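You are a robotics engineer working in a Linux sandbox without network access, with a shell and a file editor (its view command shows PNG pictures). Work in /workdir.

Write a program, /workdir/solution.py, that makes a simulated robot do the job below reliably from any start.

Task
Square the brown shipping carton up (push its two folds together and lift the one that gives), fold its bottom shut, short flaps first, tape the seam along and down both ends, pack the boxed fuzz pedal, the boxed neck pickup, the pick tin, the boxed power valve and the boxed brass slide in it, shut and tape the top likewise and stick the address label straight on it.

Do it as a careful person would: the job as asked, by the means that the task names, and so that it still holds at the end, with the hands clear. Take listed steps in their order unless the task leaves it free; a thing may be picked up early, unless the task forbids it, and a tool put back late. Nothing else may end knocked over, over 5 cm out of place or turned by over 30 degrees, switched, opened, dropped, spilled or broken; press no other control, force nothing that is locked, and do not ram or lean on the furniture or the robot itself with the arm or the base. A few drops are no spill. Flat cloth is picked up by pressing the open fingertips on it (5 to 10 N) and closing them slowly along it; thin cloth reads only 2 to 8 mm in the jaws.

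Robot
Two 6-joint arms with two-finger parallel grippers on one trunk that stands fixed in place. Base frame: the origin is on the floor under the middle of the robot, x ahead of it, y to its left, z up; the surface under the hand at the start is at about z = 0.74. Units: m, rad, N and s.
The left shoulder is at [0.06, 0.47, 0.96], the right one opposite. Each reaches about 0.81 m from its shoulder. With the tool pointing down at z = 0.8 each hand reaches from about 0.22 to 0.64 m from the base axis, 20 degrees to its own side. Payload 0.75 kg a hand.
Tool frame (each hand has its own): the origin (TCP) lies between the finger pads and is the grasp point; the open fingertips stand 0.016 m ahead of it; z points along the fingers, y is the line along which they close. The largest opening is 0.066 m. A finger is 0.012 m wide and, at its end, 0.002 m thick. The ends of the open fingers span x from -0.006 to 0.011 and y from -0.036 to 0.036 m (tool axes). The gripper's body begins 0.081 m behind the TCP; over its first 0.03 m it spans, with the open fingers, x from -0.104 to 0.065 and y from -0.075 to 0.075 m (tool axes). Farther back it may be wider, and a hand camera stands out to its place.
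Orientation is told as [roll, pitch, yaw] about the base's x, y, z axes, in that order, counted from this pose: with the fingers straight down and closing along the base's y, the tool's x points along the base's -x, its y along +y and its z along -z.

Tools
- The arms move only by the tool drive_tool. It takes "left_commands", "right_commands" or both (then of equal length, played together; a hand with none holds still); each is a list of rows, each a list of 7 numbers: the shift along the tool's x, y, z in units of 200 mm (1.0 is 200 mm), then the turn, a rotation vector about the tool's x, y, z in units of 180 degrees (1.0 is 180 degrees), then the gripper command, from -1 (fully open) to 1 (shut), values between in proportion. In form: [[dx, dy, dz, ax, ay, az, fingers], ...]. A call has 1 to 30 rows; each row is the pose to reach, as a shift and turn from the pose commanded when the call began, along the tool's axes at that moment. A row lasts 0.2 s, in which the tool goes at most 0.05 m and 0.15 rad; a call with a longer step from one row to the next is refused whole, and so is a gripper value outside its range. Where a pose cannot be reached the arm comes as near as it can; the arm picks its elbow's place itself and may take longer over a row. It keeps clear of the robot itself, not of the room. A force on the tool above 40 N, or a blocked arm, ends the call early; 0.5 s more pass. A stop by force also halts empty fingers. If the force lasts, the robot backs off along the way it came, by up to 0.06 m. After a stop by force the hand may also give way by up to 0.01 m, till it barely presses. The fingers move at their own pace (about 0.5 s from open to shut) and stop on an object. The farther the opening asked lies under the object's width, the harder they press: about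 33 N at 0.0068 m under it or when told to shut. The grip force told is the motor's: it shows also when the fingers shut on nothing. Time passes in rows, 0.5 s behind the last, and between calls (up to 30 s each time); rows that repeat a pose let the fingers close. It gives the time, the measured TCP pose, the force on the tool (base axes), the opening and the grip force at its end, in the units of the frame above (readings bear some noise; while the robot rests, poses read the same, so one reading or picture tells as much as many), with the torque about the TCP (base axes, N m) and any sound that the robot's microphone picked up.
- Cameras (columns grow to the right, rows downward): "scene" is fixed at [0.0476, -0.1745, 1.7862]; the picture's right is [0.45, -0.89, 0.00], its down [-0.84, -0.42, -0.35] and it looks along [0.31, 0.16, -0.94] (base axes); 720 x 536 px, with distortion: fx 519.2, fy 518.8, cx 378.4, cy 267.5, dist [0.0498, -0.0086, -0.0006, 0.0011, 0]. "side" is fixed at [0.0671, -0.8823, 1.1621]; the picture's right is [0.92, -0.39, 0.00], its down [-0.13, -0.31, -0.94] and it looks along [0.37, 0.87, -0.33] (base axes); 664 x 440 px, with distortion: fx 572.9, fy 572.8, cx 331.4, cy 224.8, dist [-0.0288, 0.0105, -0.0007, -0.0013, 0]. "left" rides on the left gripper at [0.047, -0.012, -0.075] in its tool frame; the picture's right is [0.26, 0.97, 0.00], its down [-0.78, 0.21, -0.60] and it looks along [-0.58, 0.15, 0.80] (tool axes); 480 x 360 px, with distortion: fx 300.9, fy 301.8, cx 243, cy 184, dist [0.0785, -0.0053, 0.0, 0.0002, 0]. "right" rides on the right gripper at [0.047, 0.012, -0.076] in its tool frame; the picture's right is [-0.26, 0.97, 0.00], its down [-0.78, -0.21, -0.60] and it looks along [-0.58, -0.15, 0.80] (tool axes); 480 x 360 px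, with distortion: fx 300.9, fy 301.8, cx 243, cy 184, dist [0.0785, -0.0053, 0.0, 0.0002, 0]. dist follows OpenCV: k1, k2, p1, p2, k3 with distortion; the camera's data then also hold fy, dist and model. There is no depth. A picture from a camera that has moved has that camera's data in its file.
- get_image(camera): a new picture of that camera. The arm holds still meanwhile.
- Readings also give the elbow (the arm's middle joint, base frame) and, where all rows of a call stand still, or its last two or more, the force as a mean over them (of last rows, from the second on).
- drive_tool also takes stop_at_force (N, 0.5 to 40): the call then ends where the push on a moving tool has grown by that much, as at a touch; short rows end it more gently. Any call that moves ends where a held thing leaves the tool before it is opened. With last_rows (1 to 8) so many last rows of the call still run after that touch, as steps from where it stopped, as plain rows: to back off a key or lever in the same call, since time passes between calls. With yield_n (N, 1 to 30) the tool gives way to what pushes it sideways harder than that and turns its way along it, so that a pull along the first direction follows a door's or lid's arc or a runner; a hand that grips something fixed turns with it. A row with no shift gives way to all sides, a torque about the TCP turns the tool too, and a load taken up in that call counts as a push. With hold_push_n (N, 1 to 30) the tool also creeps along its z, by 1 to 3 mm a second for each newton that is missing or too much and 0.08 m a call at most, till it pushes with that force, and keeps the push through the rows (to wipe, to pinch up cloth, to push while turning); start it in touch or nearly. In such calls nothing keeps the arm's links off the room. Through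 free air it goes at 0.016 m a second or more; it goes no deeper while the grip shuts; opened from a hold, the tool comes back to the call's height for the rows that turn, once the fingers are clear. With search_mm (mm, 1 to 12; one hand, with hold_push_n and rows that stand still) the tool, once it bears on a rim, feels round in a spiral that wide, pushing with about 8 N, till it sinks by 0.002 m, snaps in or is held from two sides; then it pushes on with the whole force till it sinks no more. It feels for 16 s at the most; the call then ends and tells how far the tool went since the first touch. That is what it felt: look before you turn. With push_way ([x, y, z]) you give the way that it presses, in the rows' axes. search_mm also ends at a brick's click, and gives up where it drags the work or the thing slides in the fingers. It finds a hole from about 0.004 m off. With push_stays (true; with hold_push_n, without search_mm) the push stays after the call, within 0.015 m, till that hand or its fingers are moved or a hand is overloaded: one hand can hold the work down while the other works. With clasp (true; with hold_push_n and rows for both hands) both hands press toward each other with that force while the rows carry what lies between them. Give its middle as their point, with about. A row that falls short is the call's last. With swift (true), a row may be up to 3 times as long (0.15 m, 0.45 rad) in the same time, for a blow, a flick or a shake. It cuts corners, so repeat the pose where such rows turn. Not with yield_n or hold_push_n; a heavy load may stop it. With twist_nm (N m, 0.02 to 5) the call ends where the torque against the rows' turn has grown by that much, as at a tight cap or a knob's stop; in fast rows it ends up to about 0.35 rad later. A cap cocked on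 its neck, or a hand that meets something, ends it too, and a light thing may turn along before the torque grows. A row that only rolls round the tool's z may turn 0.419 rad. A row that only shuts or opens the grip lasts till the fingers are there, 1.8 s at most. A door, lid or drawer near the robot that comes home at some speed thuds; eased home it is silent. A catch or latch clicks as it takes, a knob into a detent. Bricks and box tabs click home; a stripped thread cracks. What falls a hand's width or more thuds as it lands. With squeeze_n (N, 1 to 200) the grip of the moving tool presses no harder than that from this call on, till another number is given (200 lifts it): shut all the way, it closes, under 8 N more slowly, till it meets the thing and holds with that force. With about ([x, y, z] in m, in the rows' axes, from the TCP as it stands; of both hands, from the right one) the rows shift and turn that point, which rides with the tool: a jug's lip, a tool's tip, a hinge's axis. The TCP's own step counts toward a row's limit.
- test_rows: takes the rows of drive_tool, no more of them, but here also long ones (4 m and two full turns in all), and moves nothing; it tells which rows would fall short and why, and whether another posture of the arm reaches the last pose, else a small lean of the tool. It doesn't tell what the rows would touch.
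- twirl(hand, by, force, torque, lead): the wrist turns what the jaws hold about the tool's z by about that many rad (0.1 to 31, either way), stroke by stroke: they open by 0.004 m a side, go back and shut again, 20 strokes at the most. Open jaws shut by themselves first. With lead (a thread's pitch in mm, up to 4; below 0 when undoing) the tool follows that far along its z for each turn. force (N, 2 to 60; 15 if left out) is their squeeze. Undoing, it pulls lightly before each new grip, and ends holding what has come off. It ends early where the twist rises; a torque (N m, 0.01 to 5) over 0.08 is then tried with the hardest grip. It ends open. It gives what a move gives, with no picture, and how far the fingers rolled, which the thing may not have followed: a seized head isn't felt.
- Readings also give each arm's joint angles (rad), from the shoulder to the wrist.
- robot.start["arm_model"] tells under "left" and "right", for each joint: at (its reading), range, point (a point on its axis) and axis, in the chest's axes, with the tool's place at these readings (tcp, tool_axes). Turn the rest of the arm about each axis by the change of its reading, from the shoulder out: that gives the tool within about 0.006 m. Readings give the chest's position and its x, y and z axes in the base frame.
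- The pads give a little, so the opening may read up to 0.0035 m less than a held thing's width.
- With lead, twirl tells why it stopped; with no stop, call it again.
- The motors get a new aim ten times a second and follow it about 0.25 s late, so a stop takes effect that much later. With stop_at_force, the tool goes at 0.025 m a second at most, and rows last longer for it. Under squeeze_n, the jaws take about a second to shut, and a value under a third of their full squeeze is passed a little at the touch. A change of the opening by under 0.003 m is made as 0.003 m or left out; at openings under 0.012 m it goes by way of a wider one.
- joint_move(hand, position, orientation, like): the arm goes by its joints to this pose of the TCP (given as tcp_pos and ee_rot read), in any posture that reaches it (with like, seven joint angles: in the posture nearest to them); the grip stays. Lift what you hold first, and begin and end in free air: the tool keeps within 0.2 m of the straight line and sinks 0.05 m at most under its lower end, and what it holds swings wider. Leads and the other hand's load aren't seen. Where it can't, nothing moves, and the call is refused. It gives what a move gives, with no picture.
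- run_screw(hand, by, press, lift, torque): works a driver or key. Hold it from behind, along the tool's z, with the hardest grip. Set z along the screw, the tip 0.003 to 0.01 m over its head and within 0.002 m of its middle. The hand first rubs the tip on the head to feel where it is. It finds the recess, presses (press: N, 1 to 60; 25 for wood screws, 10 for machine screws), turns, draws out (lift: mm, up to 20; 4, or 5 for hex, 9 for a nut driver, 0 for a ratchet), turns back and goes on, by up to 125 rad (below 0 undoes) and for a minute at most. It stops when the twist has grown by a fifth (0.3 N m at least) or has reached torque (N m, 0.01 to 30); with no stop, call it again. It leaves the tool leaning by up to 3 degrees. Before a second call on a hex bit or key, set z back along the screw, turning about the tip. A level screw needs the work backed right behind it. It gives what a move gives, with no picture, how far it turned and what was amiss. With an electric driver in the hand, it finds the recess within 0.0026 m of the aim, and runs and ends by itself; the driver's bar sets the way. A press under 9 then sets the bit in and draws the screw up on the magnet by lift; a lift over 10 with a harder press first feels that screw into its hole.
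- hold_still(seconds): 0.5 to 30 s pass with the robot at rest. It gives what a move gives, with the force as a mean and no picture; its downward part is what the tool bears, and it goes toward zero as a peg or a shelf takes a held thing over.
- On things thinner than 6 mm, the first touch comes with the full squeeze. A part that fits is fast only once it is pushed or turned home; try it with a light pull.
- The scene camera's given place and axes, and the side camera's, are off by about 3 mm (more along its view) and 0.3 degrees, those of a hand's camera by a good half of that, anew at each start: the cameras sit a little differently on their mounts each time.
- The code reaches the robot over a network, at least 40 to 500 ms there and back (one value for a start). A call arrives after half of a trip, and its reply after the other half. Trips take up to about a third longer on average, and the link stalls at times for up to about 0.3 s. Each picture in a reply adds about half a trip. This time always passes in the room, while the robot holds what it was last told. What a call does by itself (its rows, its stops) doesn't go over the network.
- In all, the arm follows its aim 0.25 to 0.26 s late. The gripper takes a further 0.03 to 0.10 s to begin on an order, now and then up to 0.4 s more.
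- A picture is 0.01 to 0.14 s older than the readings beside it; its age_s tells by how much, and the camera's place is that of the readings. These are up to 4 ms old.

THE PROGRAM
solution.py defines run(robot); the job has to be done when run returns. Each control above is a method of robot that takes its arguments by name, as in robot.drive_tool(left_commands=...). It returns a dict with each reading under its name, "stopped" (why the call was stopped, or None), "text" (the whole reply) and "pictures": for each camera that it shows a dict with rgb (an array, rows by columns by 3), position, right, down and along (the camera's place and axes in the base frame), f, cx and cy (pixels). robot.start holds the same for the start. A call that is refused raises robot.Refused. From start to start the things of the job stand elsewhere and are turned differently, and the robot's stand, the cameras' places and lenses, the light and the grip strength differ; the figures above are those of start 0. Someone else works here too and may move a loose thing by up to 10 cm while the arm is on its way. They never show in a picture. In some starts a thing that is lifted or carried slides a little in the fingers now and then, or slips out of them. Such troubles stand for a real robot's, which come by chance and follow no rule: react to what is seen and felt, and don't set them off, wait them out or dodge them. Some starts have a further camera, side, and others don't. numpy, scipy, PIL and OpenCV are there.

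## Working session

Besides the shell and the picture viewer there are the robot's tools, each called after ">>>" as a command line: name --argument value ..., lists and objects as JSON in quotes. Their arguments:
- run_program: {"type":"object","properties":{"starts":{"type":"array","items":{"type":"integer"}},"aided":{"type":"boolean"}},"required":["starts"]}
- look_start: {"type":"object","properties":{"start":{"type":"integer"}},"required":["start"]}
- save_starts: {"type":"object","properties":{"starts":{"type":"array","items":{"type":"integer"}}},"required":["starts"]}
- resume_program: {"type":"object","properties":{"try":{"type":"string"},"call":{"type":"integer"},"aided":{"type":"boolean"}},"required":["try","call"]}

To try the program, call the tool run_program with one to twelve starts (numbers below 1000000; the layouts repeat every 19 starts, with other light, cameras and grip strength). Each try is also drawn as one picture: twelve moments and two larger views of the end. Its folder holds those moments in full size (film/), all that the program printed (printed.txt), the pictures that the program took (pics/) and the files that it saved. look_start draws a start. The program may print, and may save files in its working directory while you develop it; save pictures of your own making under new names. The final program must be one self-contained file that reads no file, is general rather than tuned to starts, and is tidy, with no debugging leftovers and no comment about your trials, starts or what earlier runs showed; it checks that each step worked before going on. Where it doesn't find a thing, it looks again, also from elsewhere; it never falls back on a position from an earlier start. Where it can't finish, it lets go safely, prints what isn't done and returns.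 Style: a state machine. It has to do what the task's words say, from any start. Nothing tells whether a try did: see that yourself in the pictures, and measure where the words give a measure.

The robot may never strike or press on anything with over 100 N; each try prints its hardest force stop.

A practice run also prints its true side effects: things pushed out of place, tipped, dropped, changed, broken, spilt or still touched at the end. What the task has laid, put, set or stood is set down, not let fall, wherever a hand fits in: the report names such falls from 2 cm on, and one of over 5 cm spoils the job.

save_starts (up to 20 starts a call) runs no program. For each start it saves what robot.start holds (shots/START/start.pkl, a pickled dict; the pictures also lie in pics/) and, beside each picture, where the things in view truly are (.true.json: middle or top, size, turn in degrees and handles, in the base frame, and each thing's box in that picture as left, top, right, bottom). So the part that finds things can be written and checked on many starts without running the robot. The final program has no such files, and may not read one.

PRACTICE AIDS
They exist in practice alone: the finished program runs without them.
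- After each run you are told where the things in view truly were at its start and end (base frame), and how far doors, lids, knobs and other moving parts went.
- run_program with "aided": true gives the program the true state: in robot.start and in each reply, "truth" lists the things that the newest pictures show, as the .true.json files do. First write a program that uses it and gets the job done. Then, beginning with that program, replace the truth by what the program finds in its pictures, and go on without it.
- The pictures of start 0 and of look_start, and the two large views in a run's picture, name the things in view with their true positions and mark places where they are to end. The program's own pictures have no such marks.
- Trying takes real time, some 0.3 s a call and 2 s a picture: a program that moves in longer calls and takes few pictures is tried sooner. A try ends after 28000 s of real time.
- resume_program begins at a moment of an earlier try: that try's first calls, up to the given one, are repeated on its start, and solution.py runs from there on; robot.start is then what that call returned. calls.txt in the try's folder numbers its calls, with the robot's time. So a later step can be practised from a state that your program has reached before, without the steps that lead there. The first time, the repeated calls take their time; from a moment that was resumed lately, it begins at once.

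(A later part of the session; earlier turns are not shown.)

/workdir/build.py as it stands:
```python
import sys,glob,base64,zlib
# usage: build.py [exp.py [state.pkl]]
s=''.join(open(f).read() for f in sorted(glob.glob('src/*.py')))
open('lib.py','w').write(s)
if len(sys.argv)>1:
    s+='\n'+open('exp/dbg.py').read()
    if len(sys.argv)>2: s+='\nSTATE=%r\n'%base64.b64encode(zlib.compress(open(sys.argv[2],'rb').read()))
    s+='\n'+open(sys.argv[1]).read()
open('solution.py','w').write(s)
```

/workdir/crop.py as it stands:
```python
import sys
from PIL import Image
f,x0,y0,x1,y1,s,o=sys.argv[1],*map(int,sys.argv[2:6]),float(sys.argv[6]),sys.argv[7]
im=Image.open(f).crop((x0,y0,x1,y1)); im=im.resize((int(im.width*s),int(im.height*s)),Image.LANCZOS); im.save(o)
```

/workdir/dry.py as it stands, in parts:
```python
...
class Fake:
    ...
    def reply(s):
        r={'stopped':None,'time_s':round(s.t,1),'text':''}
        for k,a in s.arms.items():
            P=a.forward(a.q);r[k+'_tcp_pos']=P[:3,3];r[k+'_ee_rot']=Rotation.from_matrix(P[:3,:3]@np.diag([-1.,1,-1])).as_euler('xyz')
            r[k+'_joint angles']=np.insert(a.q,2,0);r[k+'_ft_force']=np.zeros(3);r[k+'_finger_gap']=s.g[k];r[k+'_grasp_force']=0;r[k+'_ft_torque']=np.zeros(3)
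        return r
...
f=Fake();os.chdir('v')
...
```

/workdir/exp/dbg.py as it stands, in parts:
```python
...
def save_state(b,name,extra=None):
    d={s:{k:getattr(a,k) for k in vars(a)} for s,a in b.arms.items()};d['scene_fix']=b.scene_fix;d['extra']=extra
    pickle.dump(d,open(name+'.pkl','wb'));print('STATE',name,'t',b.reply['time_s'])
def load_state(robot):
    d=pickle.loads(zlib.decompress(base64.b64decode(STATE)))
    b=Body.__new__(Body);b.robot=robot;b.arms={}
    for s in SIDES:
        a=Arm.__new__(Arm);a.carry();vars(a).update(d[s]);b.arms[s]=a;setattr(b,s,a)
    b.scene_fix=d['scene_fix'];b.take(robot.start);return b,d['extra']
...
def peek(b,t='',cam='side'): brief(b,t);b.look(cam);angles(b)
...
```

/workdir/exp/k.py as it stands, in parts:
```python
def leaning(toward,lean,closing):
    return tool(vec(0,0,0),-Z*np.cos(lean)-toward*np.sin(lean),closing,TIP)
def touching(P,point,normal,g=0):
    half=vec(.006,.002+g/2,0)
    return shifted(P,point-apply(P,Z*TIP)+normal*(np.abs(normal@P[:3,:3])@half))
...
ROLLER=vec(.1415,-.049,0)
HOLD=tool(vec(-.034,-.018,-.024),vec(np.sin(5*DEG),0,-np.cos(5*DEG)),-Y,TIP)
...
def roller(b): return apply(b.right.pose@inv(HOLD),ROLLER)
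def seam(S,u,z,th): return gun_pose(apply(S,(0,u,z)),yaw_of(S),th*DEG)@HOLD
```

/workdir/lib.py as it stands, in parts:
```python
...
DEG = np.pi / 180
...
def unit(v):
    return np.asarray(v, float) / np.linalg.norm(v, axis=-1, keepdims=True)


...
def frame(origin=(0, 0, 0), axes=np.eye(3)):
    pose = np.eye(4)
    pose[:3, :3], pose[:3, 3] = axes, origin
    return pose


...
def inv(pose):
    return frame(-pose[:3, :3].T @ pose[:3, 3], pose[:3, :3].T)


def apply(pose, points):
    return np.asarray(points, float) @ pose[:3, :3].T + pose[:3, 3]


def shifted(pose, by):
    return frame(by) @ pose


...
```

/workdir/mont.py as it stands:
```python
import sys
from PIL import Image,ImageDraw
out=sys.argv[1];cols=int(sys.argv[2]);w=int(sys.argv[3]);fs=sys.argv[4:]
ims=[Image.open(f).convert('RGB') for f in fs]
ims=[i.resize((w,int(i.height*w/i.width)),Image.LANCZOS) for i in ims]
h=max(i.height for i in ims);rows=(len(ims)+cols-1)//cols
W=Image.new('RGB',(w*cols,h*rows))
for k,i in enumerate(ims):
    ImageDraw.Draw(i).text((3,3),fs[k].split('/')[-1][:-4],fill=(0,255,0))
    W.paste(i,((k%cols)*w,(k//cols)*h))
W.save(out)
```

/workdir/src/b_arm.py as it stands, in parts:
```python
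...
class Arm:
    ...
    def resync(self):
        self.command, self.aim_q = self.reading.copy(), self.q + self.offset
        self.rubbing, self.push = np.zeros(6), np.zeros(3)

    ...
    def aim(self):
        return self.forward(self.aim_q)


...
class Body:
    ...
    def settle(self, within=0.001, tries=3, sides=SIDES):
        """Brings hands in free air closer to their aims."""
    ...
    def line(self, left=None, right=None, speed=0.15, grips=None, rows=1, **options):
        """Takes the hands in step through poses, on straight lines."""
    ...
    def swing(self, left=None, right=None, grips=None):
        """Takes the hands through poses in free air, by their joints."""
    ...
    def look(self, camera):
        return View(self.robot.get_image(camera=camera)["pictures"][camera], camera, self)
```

```bash
cd /workdir && ls runs/056_start11/pics | grep png | tail -12 | tr '\n' ' '; head -c 1500 runs/056_start11/printed.txt; P=runs/056_start11/pics; F=$(ls $P/*.png | tail -4); python3 mont.py v/m.png 2 640 $F
```

```text
201_side.png 203_side.png 204_side.png 207_side.png 208_side.png 209_scene.png 210_right.png 212_side.png 213_side.png 214_scene.png 215_right.png 216_left.png gripped t 161.4   | l tip [0.323 0.027 0.917] F [-0.5  1.1 14.6] | r tip [ 0.424 -0.314  0.745] F [1.2 0.1 1.2]
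    gun [0.455, -0.294, 1.067] 3.0 1 [1.036, 1.098] [0.363, -0.316, 1.068] | hand [ 0.456 -0.294  1.067] 0 [ 0.364 -0.316  1.067] tq [-0.12, 0.19, -0.07] 0.0219
swung t 172.7   | l tip [0.323 0.027 0.917] F [-1.7  0.9 15. ] | r tip [ 0.51  -0.139  1.15 ] F [-0.4  0.  -2.7]
     backB=90 backW=93 frontB=90 leftB=90 leftW=87 rightB=90 | ([0.359, -0.067, 0.861], -24.0, 90)
     roller [-0.1   -0.14   0.061] aim [-0.1  -0.14  0.06]
    gun [0.518, -0.166, 1.119] -11.0 91 [0.963, 1.276] [0.498, -0.158, 1.212] | hand [ 0.518 -0.169  1.117] 90 [ 0.498 -0.16   1.209] tq [0.07, 0.02, -0.07] 0.0219
before t 174.8   | l tip [0.323 0.027 0.917] F [-0.7  1.6 14.3] | r tip [ 0.548 -0.045  1.041] F [ 1.4 -0.7 -1.5]
     backB=90 backW=93 frontB=90 leftB=90 leftW=87 rightB=90 | ([0.359, -0.067, 0.861], -24.0, 90)
     roller [-0.001 -0.136 -0.047] aim [-0.    -0.135 -0.045]
    gun [0.555, -0.072, 1.011] -20.0 90 [0.855, 1.167] [0.536, -0.064, 1.104] | hand [ 0.555 -0.075  1.008] 90 [ 0.536 -0.066  1.1  ] tq [0.0, 0.12, -0.06] 0.0219
STATE u1a t 174.8
  ! 176.6 heard : rip
wall t 176.6   | l tip [0.322 0.027 0.917] F [-2.   2.1 14.8] | r tip [ 0.531 -0.039  1.037] F [10.2  1.8 -4.2]
     backB=90 backW=93 frontB=90 leftB=90 leftW=87 rightB=90 | ([0.359, -0.067, 0.861], -24.0, 90)
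     roller [-0.002 -0.11  -0.05 ] aim [-0.    -0.115 -0.045]
    gun [0.539, -0.066, 1.006] -25.0 90 [
```

View /workdir/v/m.png

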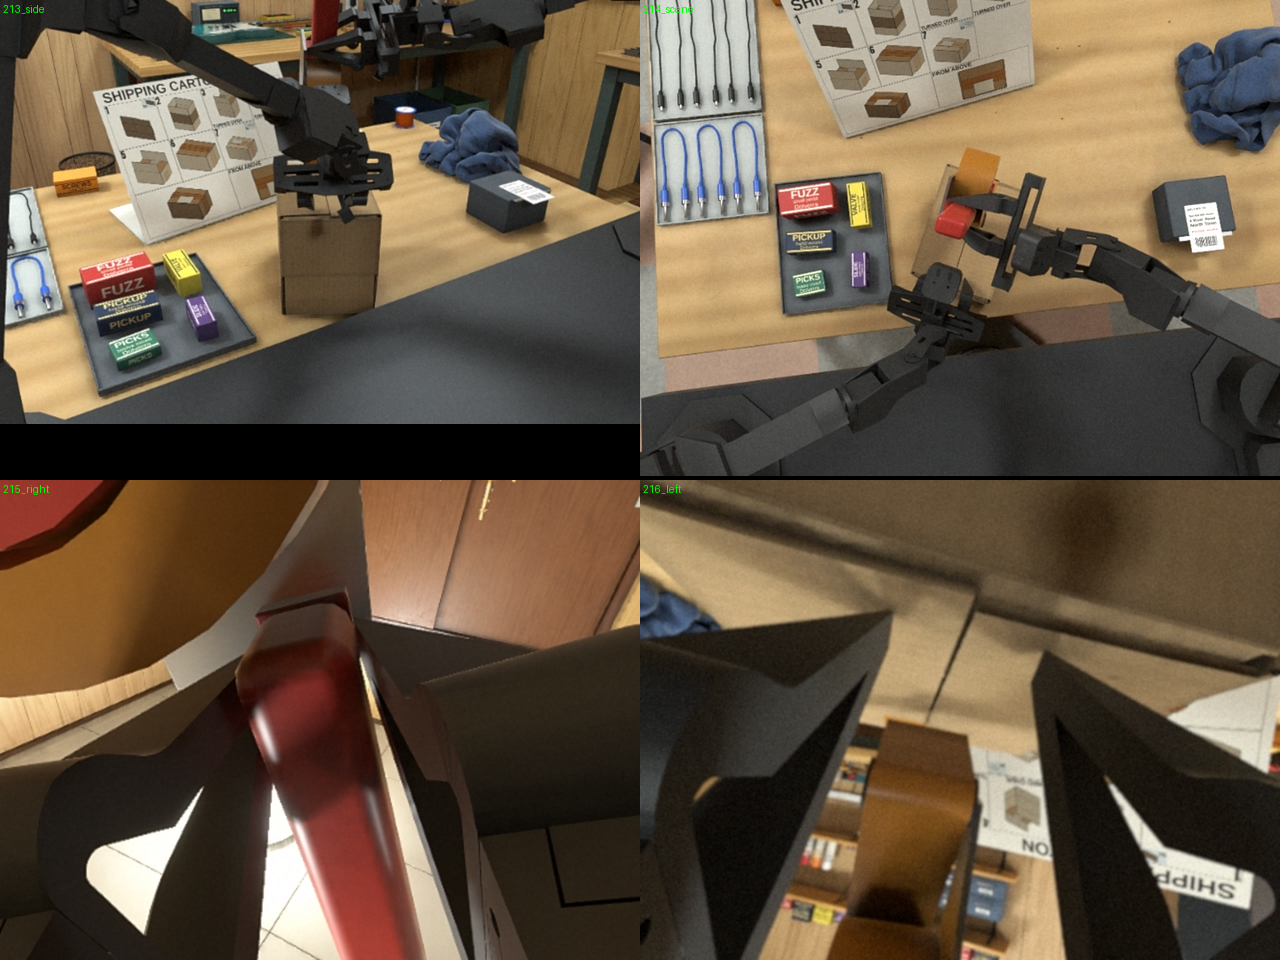

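```bash
cd /workdir; cp runs/056_start11/u1*.pkl .; cat exp/k.py - > exp/u2.py <<'EOF'
def run(robot):
    b,S=load_state(robot);g=grip_for;f,a=S[:3,0],S[:3,1]
    def rep(t,cams=()):
        peek(b,t);print('     roller',apply(inv(S),roller(b)),'aim',apply(inv(S)@b.right.aim@inv(HOLD),ROLLER),b.right.opening)
        for c in cams: b.look(c)
    def go(*pts,push,**k): b.line(right=[seam(S,*p) for p in pts],pushes=dict(right=push),holding=True,speed=.05,**k)
    go((0,.0135,75),push=-Z*4+a*2);rep('half')
    b.line(left=shifted(b.left.aim,Z*.03+a*.02),speed=.06);rep('Lup',('left',))
    def P(z): return touching(leaning(f,38*DEG,a),apply(S,(.057,.02,z)),Z)
    b.swing(left=[shifted(b.left.aim,Z*.04+a*.04+f*.1),shifted(P(.04),f*.03)]);b.line(left=P(.015),free=True);b.settle(sides=['left'])
    b.line(left=P(0),speed=.05,pushes=dict(left=-Z*10));rep('Lside',('left','scene'))
    go((.1035,.0135,45),push=-Z*4+a*3);rep('end');save_state(b,'u2a',S)
    go((.112,.009,35),(.1155,0,30),push=-Z*3-a*2);rep('corner')
    go((.1155,-.05,25),push=-Z*4-a*3);rep('down',('left',));save_state(b,'u2b',S)
    for th in(40,55,70):
        go((.1155+max(0,th-47)*.0004,-.05,th),push=-Z*2-a*3);rep('tilt%d'%th)
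    go((.15,-.055,70),push=Z*0);rep('away',('left','scene'))
EOF
python3 build.py exp/u2.py u1b.pkl && python3 dry.py; grep -n "^21[01] " runs/056_start11/calls.txt
```

```text
dry ok: 28 s, 15 calls
```

>>> resume_program --try "056_start11" --call 210 --aided true

```text
refused: call: 1 to 183 in that try
```

```bash
cd /workdir && tail -14 runs/056_start11/calls.txt
```

```text
170 180.2 s drive_tool
171 180.3 s get_image
172 180.4 s get_image
173 183.4 s drive_tool
174 183.5 s get_image
175 183.6 s get_image
176 183.7 s get_image
177 183.8 s get_image
178 185.3 s drive_tool
179 185.3 s get_image
180 185.4 s get_image
181 185.6 s get_image
182 185.7 s get_image
183 185.8 s get_image
```

>>> resume_program --try "056_start11" --call 177 --aided true

```text
start 11: the program ran to its end; ended at 212 s after 31 calls; force stops 0; side effects: mo carton back bottom is still touched; mo gun is still touched; picture: runs/057_start11/film.png
truly, at the start (base frame, m): brown shipping carton middle [0.384, 0.023, 0.742], turned -85.0 degrees; boxed fuzz pedal middle [0.515, 0.307, 0.768], turned -88.0 degrees; brown shipping carton inside top [0.339, 0.019, 0.813], turned -85.0 degrees; boxed neck pickup middle [0.432, 0.312, 0.759], turned -93.0 degrees; pick tin middle [0.35, 0.322, 0.754], turned -85.0 degrees; boxed power valve middle [0.495, 0.209, 0.762], turned 1.0 degrees; boxed brass slide middle [0.365, 0.22, 0.759], turned -4.0 degrees; address label middle [0.362, -0.45, 0.815], turned -90.0 degrees; brown shipping carton back bottom flap middle [0.309, -0.124, 0.751], turned to 0.0 degrees (shut 90.0, open 0.0); order tray middle [0.43, 0.272, 0.746], turned -90.0 degrees; brown shipping carton right bottom flap middle [0.316, -0.153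, 0.744], turned to -0.0 degrees (shut 90.0, open 0.0); brown shipping carton front bottom flap middle [0.298, 0.016, 0.742], turned to 0.0 degrees (shut 90.0, open 0.0); brown shipping carton back wall middle [0.395, -0.117, 0.751], turned to 178.0 degrees (shut 90.0, open 0.0); brown shipping carton left bottom flap middle [0.299, 0.046, 0.748], turned to 0.0 degrees (shut 90.0, open 0.0); brown shipping carton left wall middle [0.381, 0.053, 0.748], turned to 2.0 degrees (shut 90.0, open 0.0); brown shipping carton left top flap middle [0.463, 0.06, 0.748], turned to 0.0 degrees (shut 90.0, open 0.0)
truly, at the end (base frame, m): brown shipping carton middle [0.359, -0.068, 0.861], turned -24.0 degrees; boxed fuzz pedal middle [0.515, 0.307, 0.768], turned -88.0 degrees; brown shipping carton inside top [0.388, -0.003, 0.906], turned -24.0 degrees; boxed neck pickup middle [0.432, 0.312, 0.759], turned -93.0 degrees; pick tin middle [0.35, 0.322, 0.754], turned -85.0 degrees; boxed power valve middle [0.495, 0.209, 0.762], turned 1.0 degrees; boxed brass slide middle [0.365, 0.22, 0.759], turned -4.0 degrees; address label middle [0.362, -0.45, 0.815], turned -90.0 degrees; brown shipping carton back bottom flap middle [0.409, 0.027, 0.912], turned to 90.3 degrees (shut 90.0, open 0.0); red tape gun middle [0.249, 0.059, 0.997], turned -28.0 degrees; brown shipping carton back wall middle [0.424, 0.06, 0.861], turned to 92.8 degrees (shut 90.0, open 0.0); brown shipping carton left bottom flap middle [0.33, 0.022, 0.908], turned to 90.0 degrees (shut 90.0, open 0.0); brown shipping carton front bottom flap middle [0.374, -0.036, 0.912], turned to 90.3 degrees (shut 90.0, open 0.0); brown shipping carton right bottom flap middle [0.452, -0.03, 0.908], turned to 90.0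 degrees (shut 90.0, open 0.0); brown shipping carton left wall middle [0.299, 0.038, 0.861], turned to 87.2 degrees (shut 90.0, open 0.0); brown shipping carton back top flap middle [0.424, 0.06, 0.775], turned to -0.5 degrees (shut 90.0, open 0.0)
truly, parts that move: brown shipping carton back bottom flap turns from 90 (shut) to 0 (open) degrees: 0 at the start, 0 to 90.3 on the way, 90.3 at the end; brown shipping carton right bottom flap turns from 90 (shut) to 0 (open) degrees: -0 at the start, -0 to 90 on the way, 90 at the end; brown shipping carton front bottom flap turns from 90 (shut) to 0 (open) degrees: 0 at the start, 0 to 90.3 on the way, 90.3 at the end; brown shipping carton back wall turns from 90 (shut) to 0 (open) degrees: 178 at the start, 92.8 to 178 on the way, 92.8 at the end; brown shipping carton left bottom flap turns from 90 (shut) to 0 (open) degrees: 0 at the start, 0 to 90 on the way, 90 at the end; brown shipping carton left wall turns from 90 (shut) to 0 (open) degrees: 2 at the start, 2 to 87.2 on the way, 87.2 at the end; brown shipping carton left top flap turns from 90 (shut) to 0 (open) degrees: 0 at the start, 0 to 0 on the way, 0 at the end; brown shipping carton front top flap turns from 90 (shut) to 0 (open) degrees: 1.8 at the start, 1.8 to 1.8 on the way, 1.8 at the end
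W=87 rightB=90 | ([0.359, -0.067, 0.861], -24.0, 90)
     roller [-0.002  0.008  0.011] aim [0.    0.    0.013] 0.0242
  ! 195.6 heard : rip
Lside t 195.6   | l tip [0.394 0.06  0.913] F [-1.2  1.5 13.9] | r tip [0.38  0.029 1.102] F [ 0.8 -0.5 -0.6]
     backB=90 backW=93 frontB=90 leftB=90 leftW=87 rightB=90 | ([0.358, -0.068, 0.861], -24.0, 90)
     roller [-0.002  0.01   0.013] aim [0.    0.    0.013] 0.0234
  ! 200.6 heard : rip, rip, rip
end t 200.6   | l tip [0.394 0.06  0.913] F [-1.4  2.2 15.3] | r tip [0.199 0.107 1.059] F [-0.7 -2.7 -3.2]
     backB=90 backW=93 frontB=90 leftB=90 leftW=87 rightB=90 rightW=87 | ([0.358, -0.068, 0.861], -24.0, 90)
     roller [-0.003  0.124 -0.003] aim [-0.     0.104  0.014] 0.0222
STATE u2a t 200.6
corner t 202.6   | l tip [0.394 0.06  0.913] F [ 0.3  0.7 15.4] | r tip [0.172 0.12  1.014] F [-2.  -4.7 -3.3]
     backB=90 backW=93 frontB=90 leftB=90 leftW=87 rightB=90 rightW=87 | ([0.358, -0.068, 0.861], -24.0, 90)
     roller [-0.005  0.113 -0.012] aim [ 0.     0.115 -0.   ] 0.0221
down t 204.7   | l tip [0.394 0.06  0.913] F [ 0.4  0.1 14.2] | r tip [0.165 0.124 0.95 ] F [-2.7 -0.2 -1.1]
     backB=90 backW=93 frontB=90 leftB=90 leftW=87 rightB=90 rightW=87 | ([0.359, -0.068, 0.861], -24.0, 90)
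     roller [-0.003  0.113 -0.064] aim [ 0.     0.115 -0.05 ] 0.0221
STATE u2b t 204.7
tilt40 t 206.9   | l tip [0.394 0.06  0.913] F [-0.4  0.6 13.9] | r tip [0.194 0.111 0.984] F [-1.9  5.6 -7.4]
     backB=90 backW=93 frontB=90 leftB=90 leftW=87 rightB=90 rightW=87 | ([0.359, -0.068, 0.861], -24.0, 90)
     roller [-0.005  0.108 -0.061] aim [-0.     0.115 -0.05 ] 0.0222
tilt55 t 208.8   | l tip [0.394 0.06  0.913] F [-0.7 -0.5 14.7] | r tip [0.222 0.099 1.014] F [-2.7  7.1 -6. ]
     backB=90 backW=93 frontB=90 leftB=90 leftW=87 rightB=90 rightW=87 | ([0.359, -0.068, 0.861], -24.0, 90)
     roller [-0.003  0.114 -0.056] aim [-0.     0.119 -0.05 ] 0.0222
tilt70 t 210.7   | l tip [0.394 0.06  0.913] F [-0.4 -0.4 13.8] | r tip [0.25  0.086 1.036] F [-3.1  7.7 -2.8]
     backB=90 backW=93 frontB=90 leftB=90 leftW=87 rightB=90 rightW=87 | ([0.359, -0.068, 0.861], -24.0, 90)
     roller [-0.001  0.126 -0.05 ] aim [-0.     0.125 -0.05 ] 0.0224
away t 211.9   | l tip [0.394 0.06  0.913] F [-1.3  1.4 14.6] | r tip [0.235 0.092 1.026] F [-1.  -5.5 -3.7]
     backB=90 backW=93 frontB=90 leftB=90 leftW=87 rightB=90 rightW=87 | ([0.359, -0.068, 0.861], -24.0, 90)
     roller [-0.004  0.146 -0.06 ] aim [-0.     0.15  -0.055] 0.0224
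```

```bash
cd /workdir && grep -v "^STATE" runs/057_start11/printed.txt | head -9 | cut -c1-170; grep heard runs/057_start11/printed.txt; P=runs/057_start11/pics; ls $P | grep png | tr '\n' ' '; python3 mont.py v/m.png 3 480 $(ls $P/*_left.png | tail -4) $(ls $P/*_side.png | tail -1) $(ls $P/*_scene.png | tail -1)
```

```text
  ! 185.1 heard : rip
half t 185.1   | l tip [0.323 0.027 0.917] F [-2.8  1.7 13.9] | r tip [0.381 0.028 1.099] F [ 1.3  1.2 -2.6]
     backB=90 backW=93 frontB=90 leftB=90 leftW=87 rightB=90 | ([0.359, -0.067, 0.861], -24.0, 90)
     roller [-0.002  0.008  0.01 ] aim [0.    0.    0.013] 0.0243
Lup t 186.6   | l tip [0.306 0.038 0.945] F [ 1.  -4.6 -1.3] | r tip [0.381 0.028 1.1  ] F [ 1.9  0.4 -2.8]
     backB=90 backW=93 frontB=90 leftB=90 leftW=87 rightB=90 | ([0.359, -0.067, 0.861], -24.0, 90)
     roller [-0.002  0.008  0.011] aim [0.    0.    0.013] 0.0242
  ! 195.6 heard : rip
Lside t 195.6   | l tip [0.394 0.06  0.913] F [-1.2  1.5 13.9] | r tip [0.38  0.029 1.102] F [ 0.8 -0.5 -0.6]
  ! 185.1 heard : rip
  ! 195.6 heard : rip
  ! 200.6 heard : rip, rip, rip
212_right.png 214_side.png 216_side.png 217_left.png 225_side.png 226_left.png 227_scene.png 229_side.png 231_side.png 233_side.png 234_left.png 237_side.png 239_side.png 241_side.png 243_side.png 244_left.png 245_scene.png 
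```

View /workdir/v/m.png

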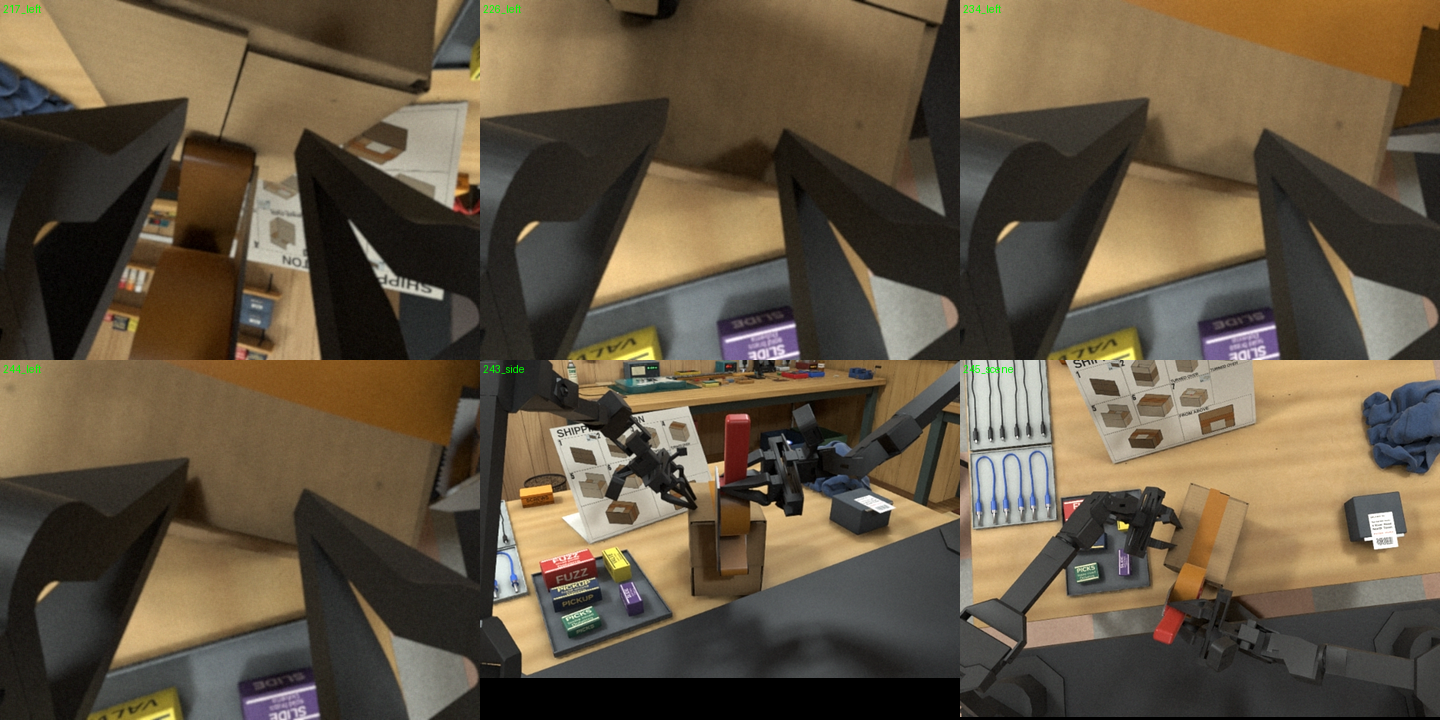

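```bash
cd /workdir && tail -1 runs/057_start11/calls.txt; cp runs/057_start11/u2*.pkl .; cat >> exp/k.py <<'EOF'
def gaze(arm,target,along,dist,up=Z):
    al=unit(along);r=unit(np.cross(al,up));C=frame(target-al*dist,np.column_stack([r,np.cross(al,r),al]));return C@inv(arm.camera)
EOF
cat exp/k.py - > exp/u3.py <<'EOF'
def run(robot):
    b,S=load_state(robot);g=grip_for;f,a=S[:3,0],S[:3,1]
    b.right.resync()
    def rep(t,cams=()):
        peek(b,t);print('     roller',apply(inv(S),roller(b)),'aim',apply(inv(S)@b.right.aim@inv(HOLD),ROLLER),b.right.opening)
        for c in cams: b.look(c)
    b.line(right=seam(S,.16,-.05,80),holding=True,speed=.05);rep('1')
    b.line(right=seam(S,.16,.03,80),holding=True,speed=.05);rep('2',('left',))
    b.line(right=shifted(seam(S,.14,.08,80),-f*.08),holding=True,speed=.05);rep('3',('left','scene'))
EOF
python3 build.py exp/u3.py u2b.pkl && python3 dry.py
```

```text
208 212.2 s get_image
dry ok: 10 s, 3 callscall 3 right near singular: q4 12 jump 2 [ 72. -12. 116.  35. -12. -44.]
```

>>> resume_program --try "057_start11" --call 208 --aided true

```text
start 11: the program ran to its end; ended at 219 s after 9 calls; force stops 0; side effects: mo carton back bottom is still touched; mo gun is still touched; picture: runs/058_start11/film.png
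truly, at the start (base frame, m): brown shipping carton middle [0.384, 0.023, 0.742], turned -85.0 degrees; boxed fuzz pedal middle [0.515, 0.307, 0.768], turned -88.0 degrees; brown shipping carton inside top [0.339, 0.019, 0.813], turned -85.0 degrees; boxed neck pickup middle [0.432, 0.312, 0.759], turned -93.0 degrees; pick tin middle [0.35, 0.322, 0.754], turned -85.0 degrees; boxed power valve middle [0.495, 0.209, 0.762], turned 1.0 degrees; boxed brass slide middle [0.365, 0.22, 0.759], turned -4.0 degrees; address label middle [0.362, -0.45, 0.815], turned -90.0 degrees; brown shipping carton back bottom flap middle [0.309, -0.124, 0.751], turned to 0.0 degrees (shut 90.0, open 0.0); order tray middle [0.43, 0.272, 0.746], turned -90.0 degrees; brown shipping carton right bottom flap middle [0.316, -0.153, 0.744], turned to -0.0 degrees (shut 90.0, open 0.0); brown shipping carton front bottom flap middle [0.298, 0.016, 0.742], turned to 0.0 degrees (shut 90.0, open 0.0); brown shipping carton back wall middle [0.395, -0.117, 0.751], turned to 178.0 degrees (shut 90.0, open 0.0); brown shipping carton left bottom flap middle [0.299, 0.046, 0.748], turned to 0.0 degrees (shut 90.0, open 0.0); brown shipping carton left wall middle [0.381, 0.053, 0.748], turned to 2.0 degrees (shut 90.0, open 0.0); brown shipping carton left top flap middle [0.463, 0.06, 0.748], turned to 0.0 degrees (shut 90.0, open 0.0)
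truly, at the end (base frame, m): brown shipping carton middle [0.359, -0.068, 0.861], turned -24.0 degrees; boxed fuzz pedal middle [0.515, 0.307, 0.768], turned -88.0 degrees; brown shipping carton inside top [0.388, -0.003, 0.906], turned -24.0 degrees; boxed neck pickup middle [0.432, 0.312, 0.759], turned -93.0 degrees; pick tin middle [0.35, 0.322, 0.754], turned -85.0 degrees; boxed power valve middle [0.495, 0.209, 0.762], turned 1.0 degrees; boxed brass slide middle [0.365, 0.22, 0.759], turned -4.0 degrees; address label middle [0.362, -0.45, 0.815], turned -90.0 degrees; brown shipping carton back bottom flap middle [0.409, 0.027, 0.912], turned to 90.3 degrees (shut 90.0, open 0.0); red tape gun middle [0.246, -0.024, 1.14], turned -10.0 degrees; brown shipping carton back wall middle [0.424, 0.06, 0.861], turned to 92.8 degrees (shut 90.0, open 0.0); brown shipping carton left bottom flap middle [0.33, 0.022, 0.908], turned to 89.9 degrees (shut 90.0, open 0.0); brown shipping carton front bottom flap middle [0.374, -0.036, 0.912], turned to 90.3 degrees (shut 90.0, open 0.0); brown shipping carton right bottom flap middle [0.452, -0.03, 0.908], turned to 89.9 degrees (shut 90.0, open 0.0); brown shipping carton left wall middle [0.299, 0.038, 0.861], turned to 87.2 degrees (shut 90.0, open 0.0); brown shipping carton back top flap middle [0.424, 0.06, 0.775], turned to -0.5 degrees (shut 90.0, open 0.0)
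truly, parts that move: brown shipping carton back bottom flap turns from 90 (shut) to 0 (open) degrees: 0 at the start, 0 to 90.3 on the way, 90.3 at the end; brown shipping carton right bottom flap turns from 90 (shut) to 0 (open) degrees: -0 at the start, -0 to 90 on the way, 89.9 at the end; brown shipping carton front bottom flap turns from 90 (shut) to 0 (open) degrees: 0 at the start, 0 to 90.3 on the way, 90.3 at the end; brown shipping carton back wall turns from 90 (shut) to 0 (open) degrees: 178 at the start, 92.8 to 178 on the way, 92.8 at the end; brown shipping carton left bottom flap turns from 90 (shut) to 0 (open) degrees: 0 at the start, 0 to 90 on the way, 89.9 at the end; brown shipping carton left wall turns from 90 (shut) to 0 (open) degrees: 2 at the start, 2 to 87.2 on the way, 87.2 at the end; brown shipping carton left top flap turns from 90 (shut) to 0 (open) degrees: 0 at the start, 0 to 0 on the way, 0 at the end; brown shipping carton right wall turns from 90 (shut) to 0 (open) degrees: 87.2 at the start, 87.2 to 87.2 on the way, 87.2 at the end
1 t 213.7   | l tip [0.394 0.06  0.913] F [-0.3  0.3 13.7] | r tip [0.254 0.086 1.04 ] F [ 0.4  2.  -7.5]
     backB=90 backW=93 frontB=90 leftB=90 leftW=87 rightB=90 | ([0.359, -0.068, 0.861], -24.0, 90)
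     roller [ 0.003  0.16  -0.051] aim [-0.    0.16 -0.05] 0.0224
2 t 215.9   | l tip [0.394 0.06  0.913] F [-0.8  0.3 12.4] | r tip [0.256 0.085 1.124] F [-0.5  0.3 -7.4]
     backB=90 backW=93 frontB=90 leftB=90 leftW=87 rightB=90 | ([0.359, -0.068, 0.861], -24.0, 90)
     roller [0.005 0.158 0.034] aim [0.   0.16 0.03] 0.0224
  ! 218.8 heard : snap
3 t 218.8   | l tip [0.394 0.06  0.913] F [-1.5  1.6 13.6] | r tip [0.237 0.004 1.176] F [ 1.4  5.7 -4.2]
     backB=90 backW=93 frontB=90 leftB=90 leftW=87 rightB=90 | ([0.359, -0.068, 0.861], -24.0, 90)
     roller [-0.075  0.143  0.085] aim [-0.08  0.14  0.08] 0.0222
```

```bash
cd /workdir && P=runs/058_start11/pics; ls $P | grep png | tr '\n' ' '; python3 - <<'EOF'
import cv2,glob,numpy as np
P='runs/058_start11/pics/'
s=sorted(glob.glob(P+'*_side.png'))[-3:];l=sorted(glob.glob(P+'*_left.png'))[-2:]
a=np.hstack([cv2.resize(cv2.imread(f)[120:340,260:420],(400,550),interpolation=cv2.INTER_CUBIC) for f in s])
b=np.hstack([cv2.resize(cv2.imread(f)[:240,180:],(600,480)) for f in l])
cv2.imwrite('v/m.png',np.vstack([a,b]))
EOF
```

```text
247_scene.png 249_side.png 251_side.png 252_left.png 254_side.png 255_left.png 256_scene.png 
```

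View /workdir/v/m.png

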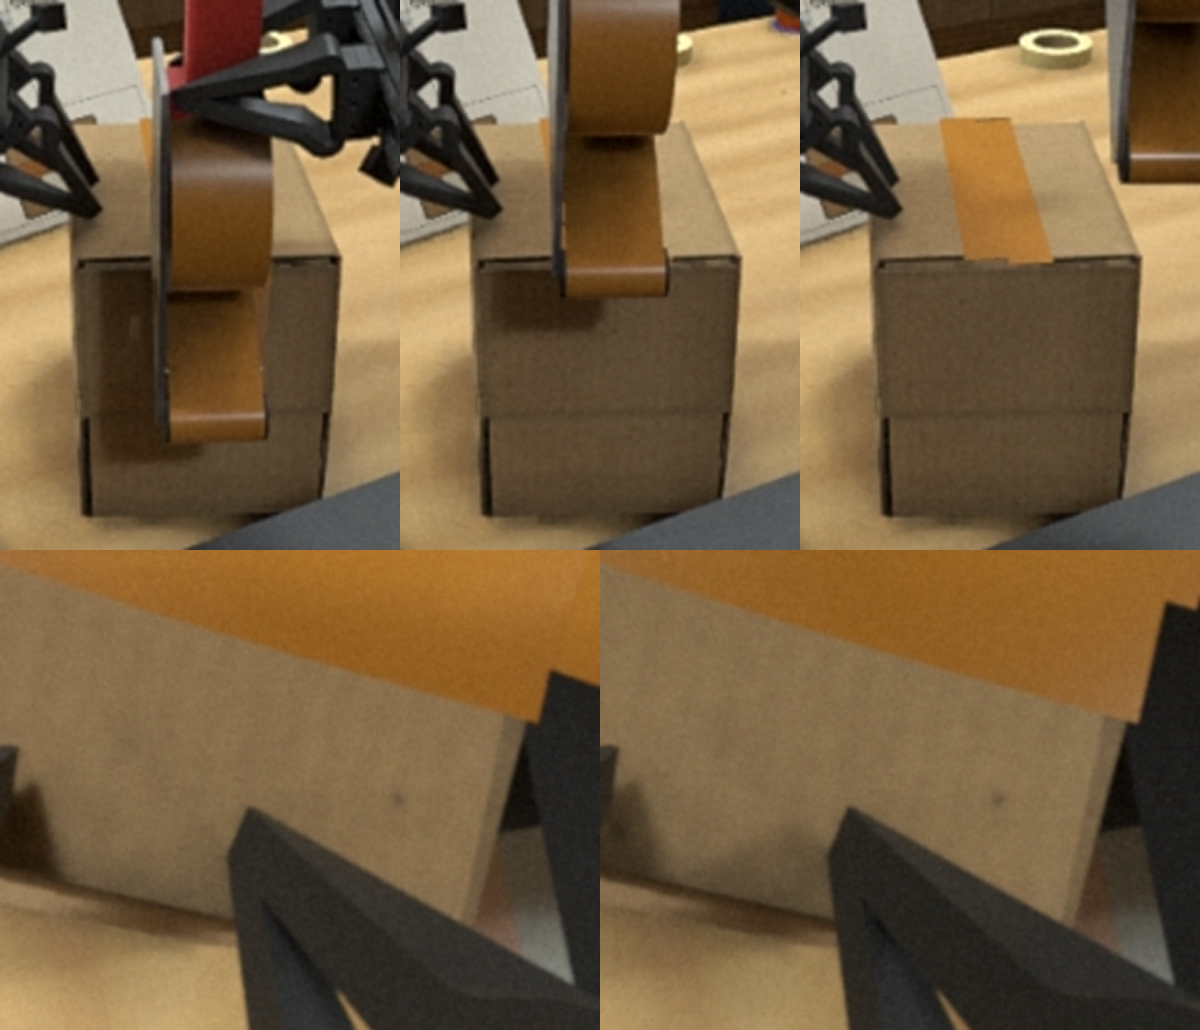

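```bash
cd /workdir; grep -n "200.6" runs/057_start11/calls.txt; cat exp/k.py - > exp/u4.py <<'EOF'
def run(robot):
    b,S=load_state(robot);g=grip_for;f,a=S[:3,0],S[:3,1]
    def rep(t,cams=()):
        print(t,'roller',apply(inv(S),roller(b)),'F',S[:3,:3].T@b.right.force,b.right.opening)
        for c in cams: b.look(c)
    def go(*pts,push,**k): b.line(right=[seam(S,*p) for p in pts],pushes=dict(right=push),holding=True,speed=.05,**k)
    go((.125,.002,30),push=Z*0);rep('free')
    for F in(2,4,6,8):
        go((.1155,-.008,30),push=-a*F,rows=2);rep('F%d'%F)
    for z in(-.02,-.03,-.04,-.05,-.06,-.07):
        go((.1155,z,28),push=-a*8-Z*2);rep('z%.2f'%z)
    go((.14,-.06,30),push=Z*0);rep('off')
    for u,z in((.15,-.03),(.15,0),(.15,.03),(.15,.06),(.15,.09)):
        go((u,z,45),push=Z*0);rep('off')
    b.look('side');b.look('left')
EOF
python3 build.py exp/u4.py u2a.pkl && python3 dry.py
```

```text
192:192 200.6 s drive_tool
193:193 200.6 s get_image
dry ok: 22 s, 17 calls
```

>>> resume_program --try "057_start11" --call 193 --aided true

```text
start 11: the program ran to its end; ended at 221 s after 19 calls; force stops 0; side effects: mo carton back bottom is still touched; mo gun is still touched; picture: runs/059_start11/film.png
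truly, at the start (base frame, m): brown shipping carton middle [0.384, 0.023, 0.742], turned -85.0 degrees; boxed fuzz pedal middle [0.515, 0.307, 0.768], turned -88.0 degrees; brown shipping carton inside top [0.339, 0.019, 0.813], turned -85.0 degrees; boxed neck pickup middle [0.432, 0.312, 0.759], turned -93.0 degrees; pick tin middle [0.35, 0.322, 0.754], turned -85.0 degrees; boxed power valve middle [0.495, 0.209, 0.762], turned 1.0 degrees; boxed brass slide middle [0.365, 0.22, 0.759], turned -4.0 degrees; address label middle [0.362, -0.45, 0.815], turned -90.0 degrees; brown shipping carton back bottom flap middle [0.309, -0.124, 0.751], turned to 0.0 degrees (shut 90.0, open 0.0); order tray middle [0.43, 0.272, 0.746], turned -90.0 degrees; brown shipping carton right bottom flap middle [0.316, -0.153, 0.744], turned to -0.0 degrees (shut 90.0, open 0.0); brown shipping carton front bottom flap middle [0.298, 0.016, 0.742], turned to 0.0 degrees (shut 90.0, open 0.0); brown shipping carton back wall middle [0.395, -0.117, 0.751], turned to 178.0 degrees (shut 90.0, open 0.0); brown shipping carton left bottom flap middle [0.299, 0.046, 0.748], turned to 0.0 degrees (shut 90.0, open 0.0); brown shipping carton left wall middle [0.381, 0.053, 0.748], turned to 2.0 degrees (shut 90.0, open 0.0); brown shipping carton left top flap middle [0.463, 0.06, 0.748], turned to 0.0 degrees (shut 90.0, open 0.0)
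truly, at the end (base frame, m): brown shipping carton middle [0.36, -0.069, 0.861], turned -24.0 degrees; boxed fuzz pedal middle [0.515, 0.307, 0.768], turned -88.0 degrees; brown shipping carton inside top [0.389, -0.003, 0.906], turned -24.0 degrees; boxed neck pickup middle [0.432, 0.312, 0.759], turned -93.0 degrees; pick tin middle [0.35, 0.322, 0.754], turned -85.0 degrees; boxed power valve middle [0.495, 0.209, 0.762], turned 1.0 degrees; boxed brass slide middle [0.365, 0.22, 0.759], turned -4.0 degrees; address label middle [0.362, -0.45, 0.815], turned -90.0 degrees; brown shipping carton back bottom flap middle [0.41, 0.027, 0.912], turned to 90.3 degrees (shut 90.0, open 0.0); red tape gun middle [0.193, 0.086, 1.118], turned -26.0 degrees; brown shipping carton back wall middle [0.425, 0.06, 0.861], turned to 92.8 degrees (shut 90.0, open 0.0); brown shipping carton left bottom flap middle [0.331, 0.021, 0.908], turned to 89.9 degrees (shut 90.0, open 0.0); brown shipping carton front bottom flap middle [0.374, -0.036, 0.912], turned to 90.3 degrees (shut 90.0, open 0.0); brown shipping carton right bottom flap middle [0.453, -0.03, 0.908], turned to 89.9 degrees (shut 90.0, open 0.0); brown shipping carton left wall middle [0.299, 0.037, 0.861], turned to 87.2 degrees (shut 90.0, open 0.0); brown shipping carton back top flap middle [0.425, 0.06, 0.775], turned to -0.4 degrees (shut 90.0, open 0.0)
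truly, parts that move: brown shipping carton back bottom flap turns from 90 (shut) to 0 (open) degrees: 0 at the start, 0 to 90.3 on the way, 90.3 at the end; brown shipping carton right bottom flap turns from 90 (shut) to 0 (open) degrees: -0 at the start, -0 to 90 on the way, 89.9 at the end; brown shipping carton front bottom flap turns from 90 (shut) to 0 (open) degrees: 0 at the start, 0 to 90.3 on the way, 90.3 at the end; brown shipping carton back wall turns from 90 (shut) to 0 (open) degrees: 178 at the start, 92.8 to 178 on the way, 92.8 at the end; brown shipping carton left bottom flap turns from 90 (shut) to 0 (open) degrees: 0 at the start, 0 to 90 on the way, 89.9 at the end; brown shipping carton left wall turns from 90 (shut) to 0 (open) degrees: 2 at the start, 2 to 87.2 on the way, 87.2 at the end; brown shipping carton left top flap turns from 90 (shut) to 0 (open) degrees: 0 at the start, 0 to 0 on the way, 0 at the end; brown shipping carton right wall turns from 90 (shut) to 0 (open) degrees: 87.2 at the start, 87.2 to 87.2 on the way, 87.2 at the end
free roller [-0.003  0.122 -0.002] F [-5.532 -2.572 -3.1  ] 0.0221
F2 roller [-0.     0.112 -0.008] F [ 0.597  3.331 -1.6  ] 0.0221
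F4 roller [ 0.     0.111 -0.008] F [ 0.961  5.463 -1.9  ] 0.0222
  ! 205.8 heard : rip
F6 roller [-0.001  0.103 -0.006] F [ 0.373  4.326 -2.2  ] 0.023
F8 roller [-0.002  0.1   -0.005] F [ 0.179  5.006 -2.8  ] 0.0234
  ! 207.7 heard : rip
z-0.02 roller [-0.003  0.095 -0.021] F [ 1.702  5.027 -1.7  ] 0.0242
z-0.03 roller [-0.003  0.095 -0.031] F [ 1.52   3.961 -1.6  ] 0.0242
z-0.04 roller [-0.004  0.096 -0.042] F [-0.053  3.808 -1.   ] 0.0242
z-0.05 roller [-0.004  0.095 -0.052] F [ 0.941  5.016 -1.   ] 0.0242
z-0.06 roller [-0.005  0.095 -0.063] F [-0.307  4.132 -1.3  ] 0.0242
z-0.07 roller [-0.004  0.095 -0.074] F [-1.058  3.36  -0.6  ] 0.0242
off roller [-0.002  0.138 -0.066] F [-0.863 -0.275 -8.2  ] 0.0242
off roller [-0.001  0.146 -0.035] F [ 3.278  2.226 -7.1  ] 0.0242
off roller [-0.002  0.147 -0.007] F [-0.376  0.599 -8.   ] 0.0242
off roller [-0.002  0.146  0.023] F [ 1.564 -0.07  -8.4  ] 0.0242
  ! 219.2 heard : snap
off roller [-0.002  0.146  0.052] F [ 0.934 -0.131 -8.   ] 0.0242
off roller [-0.001  0.146  0.083] F [ 0.854 -0.934 -7.4  ] 0.0242
```

```bash
cd /workdir && P=runs/059_start11/pics; python3 crop.py $(ls $P/*_side.png | tail -1) 240 100 440 340 3 v/m.png
```

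```text
(no output)
```

View /workdir/v/m.png

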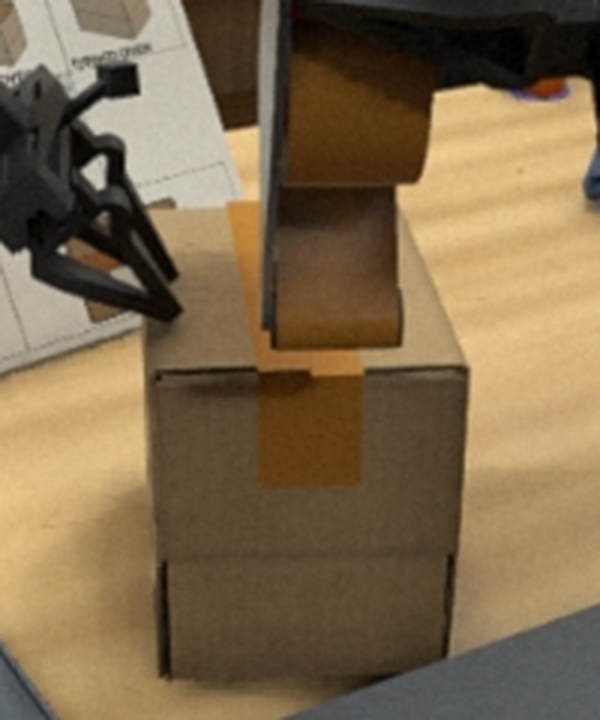

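```bash
cd /workdir; cat exp/k.py - > exp/u5.py <<'EOF'
def run(robot):
    b,S=load_state(robot);g=grip_for;f,a=S[:3,0],S[:3,1]
    def rep(t,cams=()):
        print(t,'roller',apply(inv(S),roller(b)),'F',S[:3,:3].T@b.right.force,'M %.2f'%(f@b.reply['right_ft_torque']),b.right.opening)
        for c in cams: b.look(c)
    def go(*pts,push,**k): b.line(right=[seam(S,*p) for p in pts],pushes=dict(right=push),holding=True,speed=.05,**k)
    go((.13,0,25),(.125,-.014,22),push=Z*0);rep('free')
    for F in(0,1,2,3,4,5):
        go((.1155,-.014,22),push=-a*F,rows=2);rep('F%d'%F)
        if 'rip' in b.reply.get('heard',''): break
    for z in(-.02,-.026,-.032,-.038,-.044,-.05,-.06):
        go((.1155,z,22),push=-a*F);rep('z%.3f'%z)
    for th in(40,55,65,75):
        go((.1155+max(0,th-47)*.0004,-.062,th),push=-a*4);rep('tilt%d'%th)
    for u,z in((.13,-.075),(.135,-.09),(.14,-.11),(.16,-.11),(.18,-.11)):
        go((u,z,75),push=Z*0);rep('off')
        if 'snap' in b.reply.get('heard',''): break
    b.look('side');b.look('left')
EOF
python3 build.py exp/u5.py u2a.pkl && python3 dry.py
```

```text
dry ok: 29 s, 23 calls
```

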